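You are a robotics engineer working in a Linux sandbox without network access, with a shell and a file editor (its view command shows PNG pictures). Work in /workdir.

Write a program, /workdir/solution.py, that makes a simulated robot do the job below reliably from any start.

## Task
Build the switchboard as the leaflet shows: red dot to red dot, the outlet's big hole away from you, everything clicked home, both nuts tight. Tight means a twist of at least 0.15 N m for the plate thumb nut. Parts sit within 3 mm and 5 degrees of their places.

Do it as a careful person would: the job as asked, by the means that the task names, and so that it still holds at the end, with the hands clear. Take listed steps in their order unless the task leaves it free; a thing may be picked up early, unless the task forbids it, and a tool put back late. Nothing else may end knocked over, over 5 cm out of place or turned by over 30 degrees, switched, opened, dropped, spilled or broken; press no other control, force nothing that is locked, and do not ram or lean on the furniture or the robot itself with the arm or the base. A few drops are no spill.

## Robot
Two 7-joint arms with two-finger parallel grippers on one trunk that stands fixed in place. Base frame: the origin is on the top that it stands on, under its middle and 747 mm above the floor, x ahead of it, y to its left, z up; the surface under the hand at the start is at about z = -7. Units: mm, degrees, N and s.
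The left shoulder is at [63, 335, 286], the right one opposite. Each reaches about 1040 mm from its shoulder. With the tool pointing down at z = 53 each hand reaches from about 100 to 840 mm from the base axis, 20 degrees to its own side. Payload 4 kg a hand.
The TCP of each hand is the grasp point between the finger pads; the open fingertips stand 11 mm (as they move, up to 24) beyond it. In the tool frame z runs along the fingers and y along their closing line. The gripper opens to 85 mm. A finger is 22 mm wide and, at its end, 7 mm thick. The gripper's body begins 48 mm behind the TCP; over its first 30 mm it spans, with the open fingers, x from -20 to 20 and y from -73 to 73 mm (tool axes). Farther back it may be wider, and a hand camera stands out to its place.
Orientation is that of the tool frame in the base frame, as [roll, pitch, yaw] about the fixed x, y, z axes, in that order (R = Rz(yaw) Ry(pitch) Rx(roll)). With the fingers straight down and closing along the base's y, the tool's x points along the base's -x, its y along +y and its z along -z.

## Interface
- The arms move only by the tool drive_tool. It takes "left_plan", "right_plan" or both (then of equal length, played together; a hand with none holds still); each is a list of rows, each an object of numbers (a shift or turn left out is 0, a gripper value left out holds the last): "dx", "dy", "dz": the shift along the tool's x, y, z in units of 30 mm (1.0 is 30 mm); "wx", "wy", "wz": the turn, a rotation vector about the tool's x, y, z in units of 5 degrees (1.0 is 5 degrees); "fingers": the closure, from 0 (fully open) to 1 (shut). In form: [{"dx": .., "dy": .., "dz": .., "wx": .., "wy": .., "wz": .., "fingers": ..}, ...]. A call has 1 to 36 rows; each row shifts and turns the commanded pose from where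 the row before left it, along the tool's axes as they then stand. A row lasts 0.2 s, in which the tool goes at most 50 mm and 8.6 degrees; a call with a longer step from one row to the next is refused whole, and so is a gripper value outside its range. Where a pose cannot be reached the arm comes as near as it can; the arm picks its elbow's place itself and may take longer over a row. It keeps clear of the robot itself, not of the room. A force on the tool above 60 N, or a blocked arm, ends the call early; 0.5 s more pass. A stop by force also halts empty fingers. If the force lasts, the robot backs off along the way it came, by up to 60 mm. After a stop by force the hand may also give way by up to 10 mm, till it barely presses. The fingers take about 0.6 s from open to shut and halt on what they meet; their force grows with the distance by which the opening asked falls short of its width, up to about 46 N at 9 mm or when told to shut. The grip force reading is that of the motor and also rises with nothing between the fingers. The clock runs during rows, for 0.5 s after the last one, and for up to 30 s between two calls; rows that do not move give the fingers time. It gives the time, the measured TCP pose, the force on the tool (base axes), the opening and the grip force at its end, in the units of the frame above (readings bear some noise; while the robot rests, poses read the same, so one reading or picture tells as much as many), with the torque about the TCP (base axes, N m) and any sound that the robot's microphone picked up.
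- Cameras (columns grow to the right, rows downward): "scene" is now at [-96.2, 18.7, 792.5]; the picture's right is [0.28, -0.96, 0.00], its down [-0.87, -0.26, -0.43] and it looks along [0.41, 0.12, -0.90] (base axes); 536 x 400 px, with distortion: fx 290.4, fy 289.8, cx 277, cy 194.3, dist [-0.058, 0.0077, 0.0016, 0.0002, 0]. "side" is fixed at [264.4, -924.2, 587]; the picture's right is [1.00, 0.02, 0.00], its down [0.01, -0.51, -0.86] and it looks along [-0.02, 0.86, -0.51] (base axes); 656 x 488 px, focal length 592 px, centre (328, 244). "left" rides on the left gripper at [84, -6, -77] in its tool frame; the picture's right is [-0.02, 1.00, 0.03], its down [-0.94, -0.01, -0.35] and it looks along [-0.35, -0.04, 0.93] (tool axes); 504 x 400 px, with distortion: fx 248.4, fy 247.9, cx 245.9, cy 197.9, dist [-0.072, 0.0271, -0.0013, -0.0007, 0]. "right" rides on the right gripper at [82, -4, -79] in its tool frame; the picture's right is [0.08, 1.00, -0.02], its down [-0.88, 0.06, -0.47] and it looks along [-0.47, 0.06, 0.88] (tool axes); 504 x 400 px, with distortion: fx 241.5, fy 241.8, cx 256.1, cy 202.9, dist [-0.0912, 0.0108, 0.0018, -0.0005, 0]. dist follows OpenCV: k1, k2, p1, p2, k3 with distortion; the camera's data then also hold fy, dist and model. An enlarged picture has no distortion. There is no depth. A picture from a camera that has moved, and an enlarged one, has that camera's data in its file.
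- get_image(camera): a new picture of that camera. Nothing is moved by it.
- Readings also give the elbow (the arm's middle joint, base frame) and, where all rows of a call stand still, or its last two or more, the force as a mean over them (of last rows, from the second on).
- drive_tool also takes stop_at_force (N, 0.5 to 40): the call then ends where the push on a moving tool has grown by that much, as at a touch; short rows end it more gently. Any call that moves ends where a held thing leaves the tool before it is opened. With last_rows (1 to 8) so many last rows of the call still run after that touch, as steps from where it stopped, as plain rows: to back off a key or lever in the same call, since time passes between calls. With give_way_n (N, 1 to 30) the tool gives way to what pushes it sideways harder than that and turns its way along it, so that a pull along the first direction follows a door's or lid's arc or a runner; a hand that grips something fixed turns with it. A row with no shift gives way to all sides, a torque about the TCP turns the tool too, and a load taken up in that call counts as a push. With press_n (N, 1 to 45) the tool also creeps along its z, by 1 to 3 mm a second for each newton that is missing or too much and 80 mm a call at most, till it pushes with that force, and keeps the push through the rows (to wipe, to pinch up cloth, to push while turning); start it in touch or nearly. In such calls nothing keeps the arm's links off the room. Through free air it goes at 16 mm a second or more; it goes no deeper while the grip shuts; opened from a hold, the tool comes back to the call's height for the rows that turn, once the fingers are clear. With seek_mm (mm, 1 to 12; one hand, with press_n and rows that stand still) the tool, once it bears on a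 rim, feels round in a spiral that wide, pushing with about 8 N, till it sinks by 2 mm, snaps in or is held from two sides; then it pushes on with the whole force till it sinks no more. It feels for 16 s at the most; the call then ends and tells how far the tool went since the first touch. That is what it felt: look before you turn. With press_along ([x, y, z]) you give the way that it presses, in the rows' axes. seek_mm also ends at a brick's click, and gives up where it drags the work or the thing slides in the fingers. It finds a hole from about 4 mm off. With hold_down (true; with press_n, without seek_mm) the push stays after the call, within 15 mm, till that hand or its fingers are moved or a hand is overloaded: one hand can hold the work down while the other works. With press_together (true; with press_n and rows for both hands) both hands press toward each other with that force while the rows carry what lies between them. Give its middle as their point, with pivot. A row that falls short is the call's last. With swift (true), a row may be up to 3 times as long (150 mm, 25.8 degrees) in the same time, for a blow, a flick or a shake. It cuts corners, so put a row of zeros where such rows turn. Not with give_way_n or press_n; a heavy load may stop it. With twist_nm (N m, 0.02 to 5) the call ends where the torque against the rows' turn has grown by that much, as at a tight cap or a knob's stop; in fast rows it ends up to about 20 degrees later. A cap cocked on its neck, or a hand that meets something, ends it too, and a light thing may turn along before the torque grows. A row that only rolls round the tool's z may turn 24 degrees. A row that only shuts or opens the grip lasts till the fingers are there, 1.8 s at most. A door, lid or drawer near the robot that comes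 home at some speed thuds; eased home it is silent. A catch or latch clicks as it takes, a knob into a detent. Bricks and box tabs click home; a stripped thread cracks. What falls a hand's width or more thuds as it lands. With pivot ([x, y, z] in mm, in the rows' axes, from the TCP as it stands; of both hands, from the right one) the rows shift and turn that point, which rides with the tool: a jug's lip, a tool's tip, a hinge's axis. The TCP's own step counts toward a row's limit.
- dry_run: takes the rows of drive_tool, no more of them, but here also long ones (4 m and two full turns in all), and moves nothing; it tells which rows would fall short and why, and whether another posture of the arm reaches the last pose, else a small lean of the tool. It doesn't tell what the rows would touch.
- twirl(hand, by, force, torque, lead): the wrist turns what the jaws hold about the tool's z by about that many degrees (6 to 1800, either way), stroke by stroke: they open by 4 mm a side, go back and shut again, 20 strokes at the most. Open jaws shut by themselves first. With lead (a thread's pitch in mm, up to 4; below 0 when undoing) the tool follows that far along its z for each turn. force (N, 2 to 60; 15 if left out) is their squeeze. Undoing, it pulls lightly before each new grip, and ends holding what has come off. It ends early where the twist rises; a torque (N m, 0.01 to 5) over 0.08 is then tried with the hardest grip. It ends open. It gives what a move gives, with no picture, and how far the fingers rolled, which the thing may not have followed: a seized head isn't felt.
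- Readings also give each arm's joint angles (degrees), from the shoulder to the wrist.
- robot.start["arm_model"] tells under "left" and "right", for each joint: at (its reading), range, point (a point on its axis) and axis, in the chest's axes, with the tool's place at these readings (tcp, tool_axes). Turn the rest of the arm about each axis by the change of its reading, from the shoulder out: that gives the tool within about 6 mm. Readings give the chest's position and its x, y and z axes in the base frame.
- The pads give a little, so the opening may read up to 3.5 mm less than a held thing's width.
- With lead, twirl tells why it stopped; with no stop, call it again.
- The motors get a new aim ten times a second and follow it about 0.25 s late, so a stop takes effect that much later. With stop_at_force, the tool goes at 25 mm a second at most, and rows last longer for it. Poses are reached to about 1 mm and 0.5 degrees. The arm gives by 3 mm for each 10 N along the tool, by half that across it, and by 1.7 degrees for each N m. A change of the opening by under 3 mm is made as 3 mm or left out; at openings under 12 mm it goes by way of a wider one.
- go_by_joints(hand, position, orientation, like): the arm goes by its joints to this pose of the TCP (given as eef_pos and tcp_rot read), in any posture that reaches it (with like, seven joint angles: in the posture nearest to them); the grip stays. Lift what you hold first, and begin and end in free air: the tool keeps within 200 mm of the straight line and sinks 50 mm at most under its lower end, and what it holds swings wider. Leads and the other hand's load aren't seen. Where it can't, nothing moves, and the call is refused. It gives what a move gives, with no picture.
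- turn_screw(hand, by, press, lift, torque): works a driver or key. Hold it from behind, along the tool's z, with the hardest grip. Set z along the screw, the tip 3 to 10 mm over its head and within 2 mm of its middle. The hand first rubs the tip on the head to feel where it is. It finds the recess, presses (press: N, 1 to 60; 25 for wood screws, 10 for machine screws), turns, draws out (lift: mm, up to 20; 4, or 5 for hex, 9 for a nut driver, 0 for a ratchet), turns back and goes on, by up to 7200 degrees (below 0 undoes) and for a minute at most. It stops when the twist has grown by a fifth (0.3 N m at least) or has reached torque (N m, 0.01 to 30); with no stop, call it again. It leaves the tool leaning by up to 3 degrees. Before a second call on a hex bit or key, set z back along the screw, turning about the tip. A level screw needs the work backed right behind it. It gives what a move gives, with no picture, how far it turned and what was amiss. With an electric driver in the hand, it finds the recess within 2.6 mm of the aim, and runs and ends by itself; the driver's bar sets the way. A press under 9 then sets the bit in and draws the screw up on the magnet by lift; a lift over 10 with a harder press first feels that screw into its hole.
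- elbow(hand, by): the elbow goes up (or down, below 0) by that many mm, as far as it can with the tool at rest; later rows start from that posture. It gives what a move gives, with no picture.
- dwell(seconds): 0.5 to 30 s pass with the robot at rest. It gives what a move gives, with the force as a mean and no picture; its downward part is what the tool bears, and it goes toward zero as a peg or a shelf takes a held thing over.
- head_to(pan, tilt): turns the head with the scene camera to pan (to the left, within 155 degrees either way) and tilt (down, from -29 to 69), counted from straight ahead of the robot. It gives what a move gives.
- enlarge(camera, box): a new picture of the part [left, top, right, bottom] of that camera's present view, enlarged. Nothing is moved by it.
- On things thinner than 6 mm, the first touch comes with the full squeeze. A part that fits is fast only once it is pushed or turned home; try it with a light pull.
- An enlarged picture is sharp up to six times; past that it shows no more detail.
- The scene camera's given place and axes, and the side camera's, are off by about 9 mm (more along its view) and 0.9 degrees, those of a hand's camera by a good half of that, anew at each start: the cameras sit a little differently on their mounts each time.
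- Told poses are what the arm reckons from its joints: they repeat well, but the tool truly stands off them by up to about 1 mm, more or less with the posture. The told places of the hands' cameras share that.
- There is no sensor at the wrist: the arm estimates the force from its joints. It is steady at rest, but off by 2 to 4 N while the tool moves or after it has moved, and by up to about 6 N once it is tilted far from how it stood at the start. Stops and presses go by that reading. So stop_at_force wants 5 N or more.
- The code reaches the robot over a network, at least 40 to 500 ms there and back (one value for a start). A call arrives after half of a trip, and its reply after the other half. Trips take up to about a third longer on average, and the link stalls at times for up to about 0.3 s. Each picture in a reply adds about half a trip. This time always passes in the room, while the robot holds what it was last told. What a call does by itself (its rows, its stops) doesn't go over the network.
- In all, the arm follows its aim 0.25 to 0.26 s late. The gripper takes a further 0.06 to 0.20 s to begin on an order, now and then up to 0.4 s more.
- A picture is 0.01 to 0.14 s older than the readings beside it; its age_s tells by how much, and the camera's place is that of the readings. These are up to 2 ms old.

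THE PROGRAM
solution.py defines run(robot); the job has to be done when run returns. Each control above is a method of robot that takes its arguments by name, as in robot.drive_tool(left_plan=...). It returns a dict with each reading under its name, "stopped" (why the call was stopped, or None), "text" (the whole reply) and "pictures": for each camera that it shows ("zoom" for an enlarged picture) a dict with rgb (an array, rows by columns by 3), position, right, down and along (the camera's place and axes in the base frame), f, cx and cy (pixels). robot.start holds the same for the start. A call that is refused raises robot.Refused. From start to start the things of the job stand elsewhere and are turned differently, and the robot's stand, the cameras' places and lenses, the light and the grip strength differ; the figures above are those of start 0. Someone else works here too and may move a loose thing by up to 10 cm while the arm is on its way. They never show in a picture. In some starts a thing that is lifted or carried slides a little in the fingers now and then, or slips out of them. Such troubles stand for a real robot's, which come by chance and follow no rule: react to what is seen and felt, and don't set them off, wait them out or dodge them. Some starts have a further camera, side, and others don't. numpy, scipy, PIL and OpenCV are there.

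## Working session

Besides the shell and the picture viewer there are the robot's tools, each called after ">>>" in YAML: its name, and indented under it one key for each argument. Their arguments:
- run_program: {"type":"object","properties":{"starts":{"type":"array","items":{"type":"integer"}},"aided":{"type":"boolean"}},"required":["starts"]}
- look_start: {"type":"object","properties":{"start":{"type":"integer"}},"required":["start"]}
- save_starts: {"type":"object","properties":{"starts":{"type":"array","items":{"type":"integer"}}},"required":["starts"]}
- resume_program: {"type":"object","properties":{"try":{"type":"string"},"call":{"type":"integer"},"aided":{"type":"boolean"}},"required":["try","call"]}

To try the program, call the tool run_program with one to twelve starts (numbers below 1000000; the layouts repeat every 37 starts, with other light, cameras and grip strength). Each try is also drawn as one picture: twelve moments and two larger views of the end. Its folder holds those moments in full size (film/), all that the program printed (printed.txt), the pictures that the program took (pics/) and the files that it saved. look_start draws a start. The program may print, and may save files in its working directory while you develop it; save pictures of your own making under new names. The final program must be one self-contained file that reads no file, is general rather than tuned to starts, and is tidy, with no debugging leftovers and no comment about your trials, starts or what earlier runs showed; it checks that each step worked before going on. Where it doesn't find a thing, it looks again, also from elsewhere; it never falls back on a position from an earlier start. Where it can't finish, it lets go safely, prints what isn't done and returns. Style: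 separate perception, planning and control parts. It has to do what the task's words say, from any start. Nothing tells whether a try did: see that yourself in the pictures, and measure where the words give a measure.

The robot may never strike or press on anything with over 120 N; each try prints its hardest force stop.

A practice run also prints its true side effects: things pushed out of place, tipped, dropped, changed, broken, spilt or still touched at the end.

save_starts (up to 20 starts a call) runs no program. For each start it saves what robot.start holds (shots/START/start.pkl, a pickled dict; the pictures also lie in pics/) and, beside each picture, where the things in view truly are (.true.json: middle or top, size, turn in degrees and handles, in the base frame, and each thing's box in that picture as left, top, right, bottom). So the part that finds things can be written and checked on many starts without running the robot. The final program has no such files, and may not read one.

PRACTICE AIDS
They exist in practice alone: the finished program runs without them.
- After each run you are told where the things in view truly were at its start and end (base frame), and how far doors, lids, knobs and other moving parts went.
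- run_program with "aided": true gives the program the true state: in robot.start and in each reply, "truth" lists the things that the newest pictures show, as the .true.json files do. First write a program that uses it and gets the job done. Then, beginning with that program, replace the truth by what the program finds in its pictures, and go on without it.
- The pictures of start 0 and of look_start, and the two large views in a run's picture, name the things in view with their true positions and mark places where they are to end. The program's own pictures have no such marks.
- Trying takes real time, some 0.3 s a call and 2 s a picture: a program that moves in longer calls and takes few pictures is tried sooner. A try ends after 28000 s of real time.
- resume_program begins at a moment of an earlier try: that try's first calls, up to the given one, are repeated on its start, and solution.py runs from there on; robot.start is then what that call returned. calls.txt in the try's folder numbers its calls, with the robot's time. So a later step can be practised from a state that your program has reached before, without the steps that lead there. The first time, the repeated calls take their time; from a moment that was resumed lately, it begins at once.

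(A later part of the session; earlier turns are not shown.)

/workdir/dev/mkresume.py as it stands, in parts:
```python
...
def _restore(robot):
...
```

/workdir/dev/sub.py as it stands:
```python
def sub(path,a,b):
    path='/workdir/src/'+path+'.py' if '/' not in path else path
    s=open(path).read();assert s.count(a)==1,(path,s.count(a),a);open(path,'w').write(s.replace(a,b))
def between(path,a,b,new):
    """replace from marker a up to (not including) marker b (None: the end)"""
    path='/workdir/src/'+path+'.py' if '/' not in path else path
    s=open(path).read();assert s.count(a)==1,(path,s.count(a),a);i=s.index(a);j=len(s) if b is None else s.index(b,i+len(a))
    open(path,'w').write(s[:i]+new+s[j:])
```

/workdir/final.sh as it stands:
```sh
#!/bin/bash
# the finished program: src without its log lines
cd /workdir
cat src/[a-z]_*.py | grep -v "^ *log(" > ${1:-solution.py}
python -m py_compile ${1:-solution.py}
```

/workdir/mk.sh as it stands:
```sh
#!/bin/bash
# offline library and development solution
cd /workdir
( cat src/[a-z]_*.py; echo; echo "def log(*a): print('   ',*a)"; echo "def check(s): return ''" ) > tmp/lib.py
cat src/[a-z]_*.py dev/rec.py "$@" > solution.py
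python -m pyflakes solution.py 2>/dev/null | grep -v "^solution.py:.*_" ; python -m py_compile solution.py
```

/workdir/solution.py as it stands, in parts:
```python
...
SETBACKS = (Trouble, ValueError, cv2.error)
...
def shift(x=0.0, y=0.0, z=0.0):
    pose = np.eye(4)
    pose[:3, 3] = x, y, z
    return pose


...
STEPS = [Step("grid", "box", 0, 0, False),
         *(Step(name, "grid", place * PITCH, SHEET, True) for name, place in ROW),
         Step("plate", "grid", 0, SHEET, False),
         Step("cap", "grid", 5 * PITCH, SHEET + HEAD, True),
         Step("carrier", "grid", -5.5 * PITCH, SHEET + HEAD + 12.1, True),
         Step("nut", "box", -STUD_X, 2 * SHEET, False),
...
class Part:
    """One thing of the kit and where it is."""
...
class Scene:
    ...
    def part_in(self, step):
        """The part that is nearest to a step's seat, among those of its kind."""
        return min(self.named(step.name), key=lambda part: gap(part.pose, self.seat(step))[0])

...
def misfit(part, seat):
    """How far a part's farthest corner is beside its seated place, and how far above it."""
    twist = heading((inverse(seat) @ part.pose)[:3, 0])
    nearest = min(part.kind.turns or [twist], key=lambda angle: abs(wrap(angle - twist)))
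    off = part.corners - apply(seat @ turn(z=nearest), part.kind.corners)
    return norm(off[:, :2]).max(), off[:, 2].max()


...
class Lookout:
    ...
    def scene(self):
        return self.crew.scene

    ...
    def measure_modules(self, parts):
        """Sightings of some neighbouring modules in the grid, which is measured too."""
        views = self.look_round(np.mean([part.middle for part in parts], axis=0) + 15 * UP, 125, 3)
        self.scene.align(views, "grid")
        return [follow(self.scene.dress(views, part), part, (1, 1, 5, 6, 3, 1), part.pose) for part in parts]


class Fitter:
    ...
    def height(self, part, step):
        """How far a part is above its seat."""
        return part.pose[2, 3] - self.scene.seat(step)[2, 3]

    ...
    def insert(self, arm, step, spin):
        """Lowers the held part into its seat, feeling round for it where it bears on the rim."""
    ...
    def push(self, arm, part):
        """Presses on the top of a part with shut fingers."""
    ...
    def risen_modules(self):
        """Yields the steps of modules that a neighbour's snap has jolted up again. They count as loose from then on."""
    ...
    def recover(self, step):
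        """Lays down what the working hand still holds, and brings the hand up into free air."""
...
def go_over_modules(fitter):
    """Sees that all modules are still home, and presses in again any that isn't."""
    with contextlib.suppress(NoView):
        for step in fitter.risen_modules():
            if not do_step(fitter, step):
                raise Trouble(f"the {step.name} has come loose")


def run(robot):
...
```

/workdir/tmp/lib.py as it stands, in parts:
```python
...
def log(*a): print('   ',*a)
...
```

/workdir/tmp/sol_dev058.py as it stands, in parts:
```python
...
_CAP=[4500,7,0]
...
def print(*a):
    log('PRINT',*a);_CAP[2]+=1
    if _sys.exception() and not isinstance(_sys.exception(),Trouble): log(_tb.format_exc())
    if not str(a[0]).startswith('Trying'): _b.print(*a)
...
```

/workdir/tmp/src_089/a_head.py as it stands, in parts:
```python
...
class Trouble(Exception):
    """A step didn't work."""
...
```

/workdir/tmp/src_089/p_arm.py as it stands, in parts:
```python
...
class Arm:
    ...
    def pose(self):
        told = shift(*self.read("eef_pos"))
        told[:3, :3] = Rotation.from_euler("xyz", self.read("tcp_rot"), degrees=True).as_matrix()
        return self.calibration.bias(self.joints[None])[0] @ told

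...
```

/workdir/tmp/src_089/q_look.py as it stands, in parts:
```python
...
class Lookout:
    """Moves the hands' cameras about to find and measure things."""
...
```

View /workdir/tmp/m6010.png

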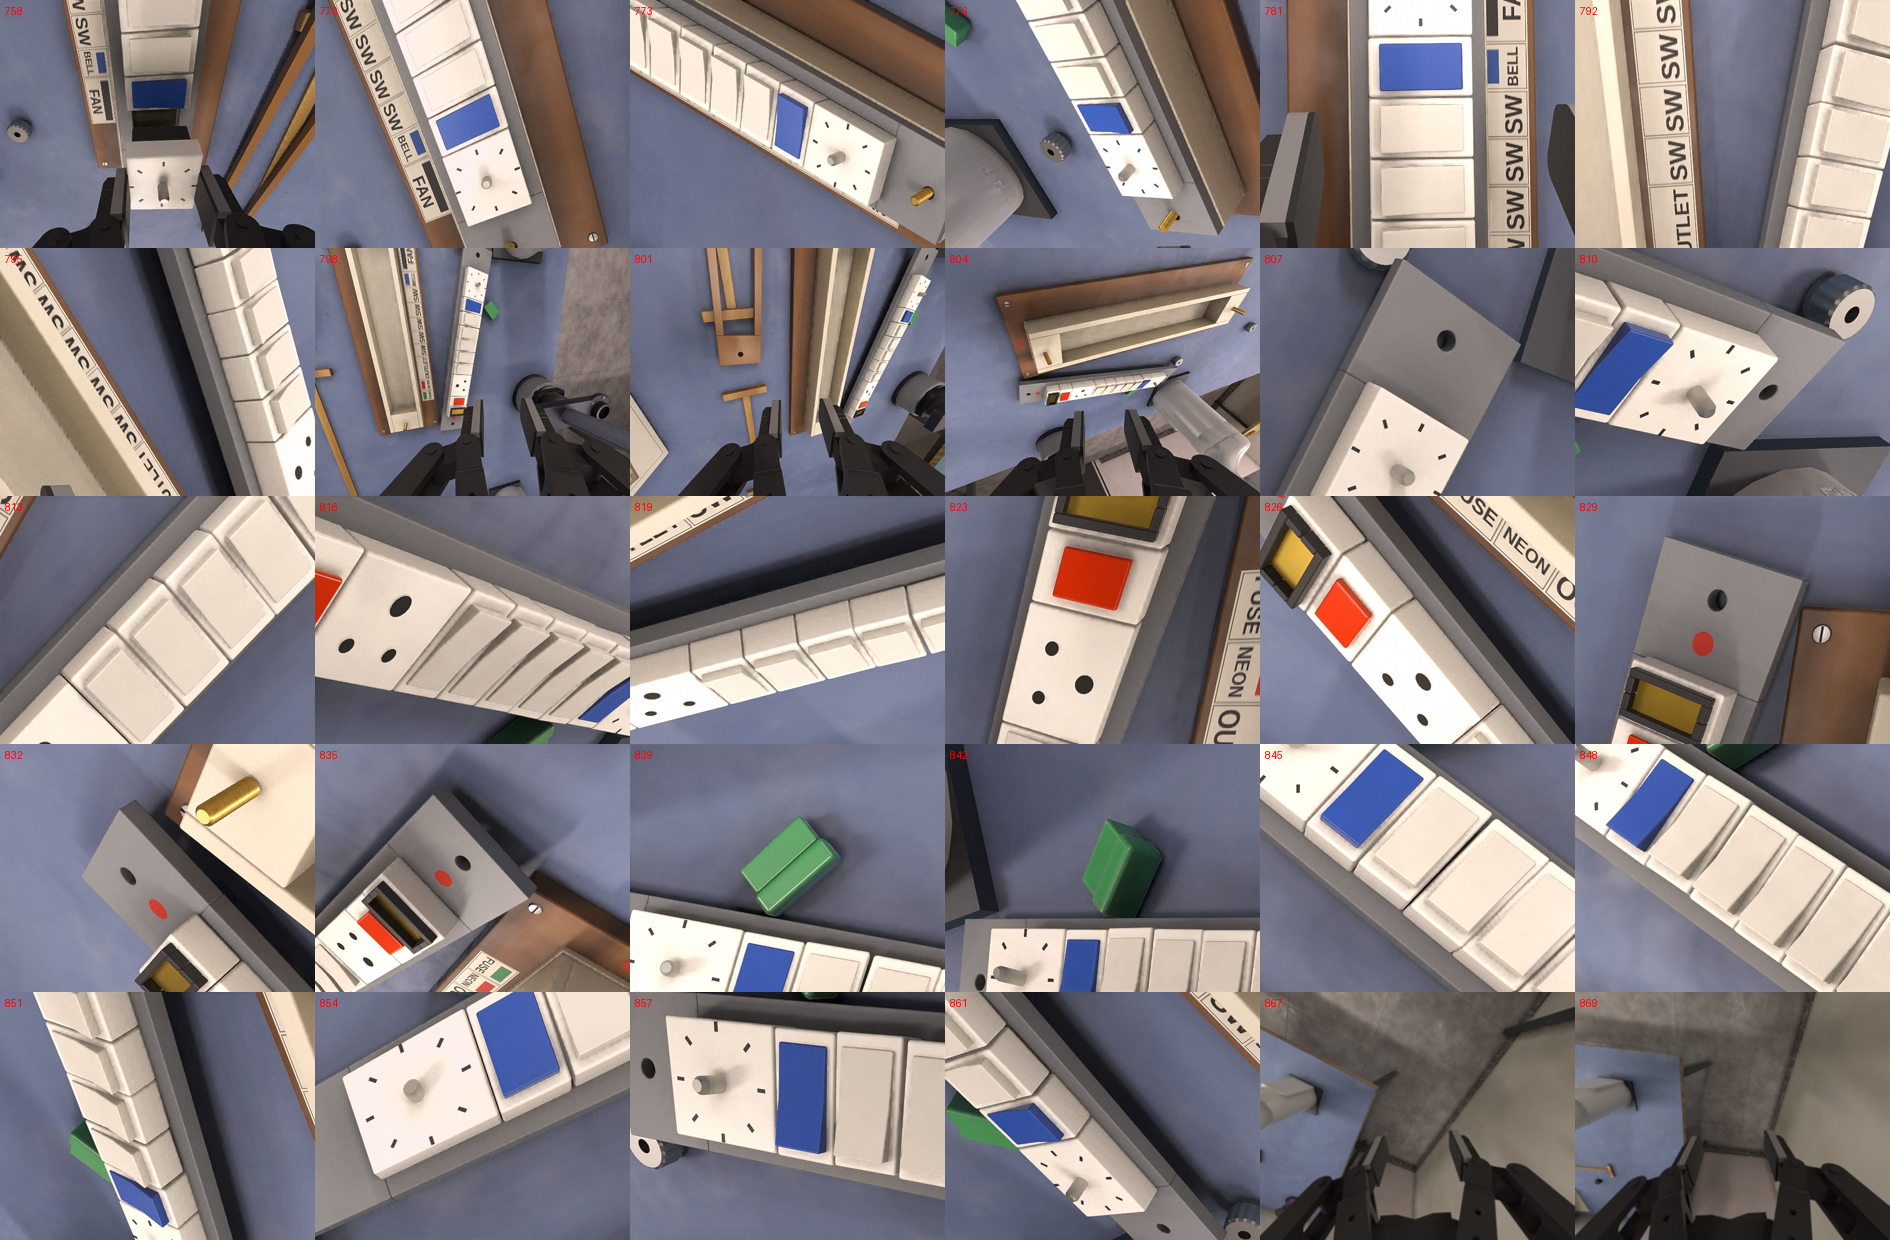

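```bash
cd /workdir && cat > tmp/ed4.py <<'EOF'
import sys; sys.path.insert(0,'/workdir/dev')
from sub import sub,between
between('r_handle','    def risen_modules(self):','    def recover(self, step):','''    def press_risen_modules(self):
        """Presses in the modules that a neighbour's snap has jolted up, and tells whether there were any.

        They aren't gripped, since one that is home after all would take the grid with it.
        """
        steps, any_risen = [step for step in STEPS if self.scene.kinds[step.name].in_row], False
        for group in (steps[7:], steps[3:7], steps[:3]):
            parts = [self.scene.part_in(step) for step in group]
            for step, part, sighting in zip(group, parts, self.lookout.measure_modules(parts)):
                seat = self.scene.seat(step)
                if sighting.likely and misfit(Part(part.kind, sighting.pose), seat)[1] > 1.3:
                    self.push(self.crew.working, Part(part.kind, shift(z=max(self.height(sighting, step), 0)) @ seat))
                    any_risen = True
        return any_risen

''')
between('s_job','def go_over_modules(fitter):','def run(robot):','''def go_over_modules(fitter):
    """Sees that all modules are still home, and looks again after pressing in any that wasn't."""
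    for _ in range(4):
        try:
            if not fitter.press_risen_modules():
                return
        except SETBACKS as trouble:
            recover_from(trouble, fitter, STEPS[0])
    print("Not every module could be seen to be still home.")


''')
sub('s_job','''            print(f"Trying again: {trouble}.")
            troubles += 1
            with contextlib.suppress(*SETBACKS):
                fitter.recover(step)
''','''            troubles += 1
            recover_from(trouble, fitter, step)
''')
sub('s_job','''def do_step(fitter, step):
''','''def recover_from(trouble, fitter, step):
    print(f"Trying again: {trouble}.")
    with contextlib.suppress(*SETBACKS):
        fitter.recover(step)


def do_step(fitter, step):
''')
EOF
python tmp/ed4.py && ./final.sh && awk 'length>120' solution.py; python dev/unused.py solution.py; cp solution.py tmp/final_090.py; grep -h " pushed " runs/0[5-8]*/out.txt 2>/dev/null | tail -4; for d in runs/089_* runs/086_*; do echo $d $(stat -c %y $d/solution.py $d/pics/002_scene.png $d/film.png | cut -c12-16); done | sort -k3
```

```text
def run 2868
undefined set()
[1563 c813] pushed [0.9 0.7 0.1]
[1652 c854] pushed [ 0.1 -0.2  0.6]
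[1465 c801] pushed [ 0.  -0.3  0.8]
[1856 c995] pushed [ 0.7 -0.   7. ]
runs/086_start1112 11:53 00:00 00:00
runs/086_start1115 11:52 00:00 00:00
runs/086_start1128 11:53 00:00 00:00
runs/086_start1137 11:53 00:00 00:00
runs/086_start1138 11:53 00:00 00:00
runs/086_start1139 11:53 00:00 00:00
runs/086_start1141 11:53 00:00 00:00
runs/086_start1142 11:52 00:00 00:00
runs/086_start1143 11:53 00:00 00:00
runs/086_start1144 11:52 00:00 00:00
runs/086_start1145 11:53 00:00 00:00
runs/086_start1146 11:52 00:00 00:00
runs/089_start1122 15:22 00:00 00:00
runs/089_start1125 15:22 00:00 00:00
runs/089_start1126 15:22 00:00 00:00
runs/089_start1132 15:21 00:00 00:00
runs/089_start1183 15:21 00:00 00:00
runs/089_start6001 15:22 00:00 00:00
runs/089_start6010 15:22 00:00 00:00
runs/089_start6019 15:21 00:00 00:00
runs/089_start6023 15:21 00:00 00:00
runs/089_start6028 15:22 00:00 00:00
```

```bash
cd /workdir && cat > tmp/x_over.py <<'EOF'
_CAP[0]=9000;_CAP[1]=6
_mm=Lookout.measure_modules;_K=[0]
def _measure(self,parts):
    _K[0]+=1
    if _K[0]==1: raise Trouble('injected short move')
    s=_mm(self,parts);log('row',[round(x.pose[2,3]-p.pose[2,3],1) for x,p in zip(s,parts)],[bool(x.likely) for x in s])
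    if _K[0]==2: s[0].pose=shift(0,5,3)@s[0].pose;s[0].support=1.
    return s
Lookout.measure_modules=_measure
def _go(robot):
    crew,lookout,fitter,to_do=_restore(robot)
    for a in crew.arms: a.aim=a.pose
    go_over_modules(fitter);log('DONE',_K[0])
EOF
python dev/mkresume.py 087_start1146 849 tmp/x_over.py
```

```text
(no output)
```

>>> resume_program:
  try: "086_start1146"
  call: 849

```text
start 1146: the program ran to its end; ended at 1700 s after 109 calls; force stops 0; side effects: none; picture: runs/090_start1146/film.png
truly, at the start (base frame, mm): module grid middle [430.0, -465.0, 9.0], turned 100.0 degrees; face plate middle [425.0, -36.0, 9.0], turned -83.0 degrees; fuse module middle [345.0, -660.0, 6.0], turned 157.0 degrees; indicator module middle [174.0, -14.0, 6.0], turned 79.0 degrees; outlet module middle [65.0, -587.0, 10.0], turned 144.0 degrees; switch module middle [251.0, 53.0, 6.0], turned -20.0 degrees; switch module middle [261.0, -768.0, 6.0], turned -81.0 degrees; switch module middle [234.0, 204.0, 6.0], turned -19.0 degrees; switch module middle [169.0, -458.0, 6.0], turned -121.0 degrees; switch module middle [367.0, 215.0, 6.0], turned 62.0 degrees; bell push module middle [27.0, -116.0, 6.0], turned 19.0 degrees; fan regulator module middle [124.0, -111.0, 16.0], turned 55.0 degrees; fuse carrier middle [206.0, -675.0, 2.0], turned 116.0 degrees; regulator cap middle [114.0, 114.0, 3.0], turned -102.0 degrees; plate thumb nut middle [228.0, -565.0, 3.0], turned 58.0 degrees; plate thumb nut middle [245.0, -652.0, 3.0], turned 28.0 degrees
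truly, at the end (base frame, mm): module grid middle [288.0, -257.0, 47.0], turned -85.0 degrees; face plate middle [237.0, -194.0, 36.0], turned -88.0 degrees; fuse module middle [277.0, -120.0, 53.0], turned -85.0 degrees; indicator module middle [279.0, -145.0, 52.0], turned 94.0 degrees; outlet module middle [282.0, -182.0, 51.0], turned -85.0 degrees; switch module middle [287.0, -244.0, 53.0], turned -85.0 degrees; switch module middle [291.0, -294.0, 53.0], turned -85.0 degrees; switch module middle [289.0, -269.0, 53.0], turned -85.0 degrees; switch module middle [285.0, -220.0, 53.0], turned -85.0 degrees; switch module middle [293.0, -319.0, 53.0], turned -85.0 degrees; bell push module middle [295.0, -344.0, 53.0], turned -85.0 degrees; fan regulator module middle [298.0, -381.0, 56.0], turned -85.0 degrees; fuse carrier middle [206.0, -675.0, 2.0], turned 116.0 degrees; regulator cap middle [114.0, 114.0, 3.0], turned -102.0 degrees; plate thumb nut middle [228.0, -565.0, 3.0], turned 58.0 degrees; plate thumb nut middle [245.0, -652.0, 3.0], turned 28.0 degrees
```

```bash
cd /workdir && cp tmp/final_090.py solution.py && python -m py_compile solution.py && d=$(ls -dt runs/* | head -1) && echo $d && grep -v " mv \|posture" $d/out.txt | cut -c1-200 | head -40; grep -c "pickle\|^ *log(" solution.py; tail -62 solution.py
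```

```text
runs/090_start1146
[1544 c852] WALL 4.0000000000000036 816.233115883833 [90, 90]
[1544 c852] PRINT Trying again: injected short move.
[1575 c867] align grid [-0.2 -0.1  0.3] -0.17 0.83 889
[1575 c867] row [np.float64(0.1), np.float64(-0.0), np.float64(0.1)] [True, True, True]
[1585 c872]   .. stopped in row 11 (right hand): the force on the tool changed by as much as was asked; the commanded pose now lies on the row's line, as far along as the tool got
[1589 c874] pushed [ 0.9  0.6 -4.2]
[1601 c885] align grid [-0.7 -0.1 -0.1] 0.04 0.91 681
[1601 c885] row [np.float64(-0.3), np.float64(0.3), np.float64(0.0), np.float64(-0.1)] [True, True, True, True]
[1612 c894] align grid [0.4 0.1 0.2] 0.0 0.92 1316
[1612 c894] row [np.float64(0.1), np.float64(0.1), np.float64(0.4)] [True, True, True]
[1623 c903] align grid [0.1 0.3 0.2] -0.18 0.89 887
[1623 c903] row [np.float64(-0.1), np.float64(-0.0), np.float64(0.2)] [True, True, True]
[1638 c913] align grid [-0.1 -0.2 -0. ] 0.24 0.92 797
[1638 c913] row [np.float64(0.4), np.float64(0.4), np.float64(-0.1), np.float64(-0.1)] [True, True, True, True]
[1648 c918]   .. stopped in row 9 (right hand): the force on the tool changed by as much as was asked; the commanded pose now lies on the row's line, as far along as the tool got
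[1652 c920] pushed [ 1.5  0.9 -1.7]
[1664 c931] align grid [ 0.2 -0.3 -0.1] -0.21 0.85 1388
[1664 c931] row [np.float64(0.6), np.float64(-0.2), np.float64(-0.3)] [True, True, True]
[1677 c940] align grid [-0.   0.3 -0. ] 0.14 0.94 967
[1677 c940] row [np.float64(0.4), np.float64(-0.1), np.float64(0.0)] [True, True, True]
[1689 c949] align grid [-0.4  0.1 -0.2] 0.18 0.88 780
[1689 c949] row [np.float64(-0.1), np.float64(0.4), np.float64(-0.0), np.float64(-0.0)] [True, True, True, True]
[1700 c958] align grid [ 0.3 -0.   0.1] -0.2 0.95 1358
[1700 c958] row [np.float64(-0.0), np.float64(-0.0), np.float64(0.2)] [True, True, True]
[1700 c958] DONE 10
0
# =============================================================================
# The job
# =============================================================================

def get_ready(link):
    """Brings the arms out and surveys the table, beginning anew after any trouble."""
    for _ in range(3):
        try:
            overview = look_over(link)
            crew = Crew(link, overview.wall)
            crew.unfold()
            lookout = Lookout(crew, overview)
            lookout.survey()
            return Fitter(crew, lookout)
        except SETBACKS as trouble:
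            print(f"Trying again: {trouble}.")
    raise Trouble("the table couldn't be surveyed")


def recover_from(trouble, fitter, step):
    print(f"Trying again: {trouble}.")
    with contextlib.suppress(*SETBACKS):
        fitter.recover(step)


def do_step(fitter, step):
    """Fits a step's part, trying anew after each trouble, and tells whether that worked."""
    seat, troubles = fitter.scene.seat(step), 0
    for _ in range(24):
        try:
            parts = sorted(fitter.lookout.find(step.name),
                           key=lambda part: (turns_to_go(part.pose), gap(part.pose, seat)[0]))
            if fitter.advance(parts[troubles // 4 % len(parts)], step, troubles):
                return True
        except SETBACKS as trouble:
            troubles += 1
            recover_from(trouble, fitter, step)
    return False


def go_over_modules(fitter):
    """Sees that all modules are still home, and looks again after pressing in any that wasn't."""
    for _ in range(4):
        try:
            if not fitter.press_risen_modules():
                return
        except SETBACKS as trouble:
            recover_from(trouble, fitter, STEPS[0])
    print("Not every module could be seen to be still home.")


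def run(robot):
    link, to_do = Link(robot), list(STEPS)
    try:
        fitter = get_ready(link)
        while to_do and do_step(fitter, to_do[0]):
            if to_do.pop(0).name == ROW[-1][0]:
                go_over_modules(fitter)
        fitter.crew.engage(None)
    except SETBACKS as trouble:
        print(f"Stopped: {trouble}.")
    print("Not done: " + ", ".join(step.name for step in to_do) if to_do else "The switchboard is built.")
```

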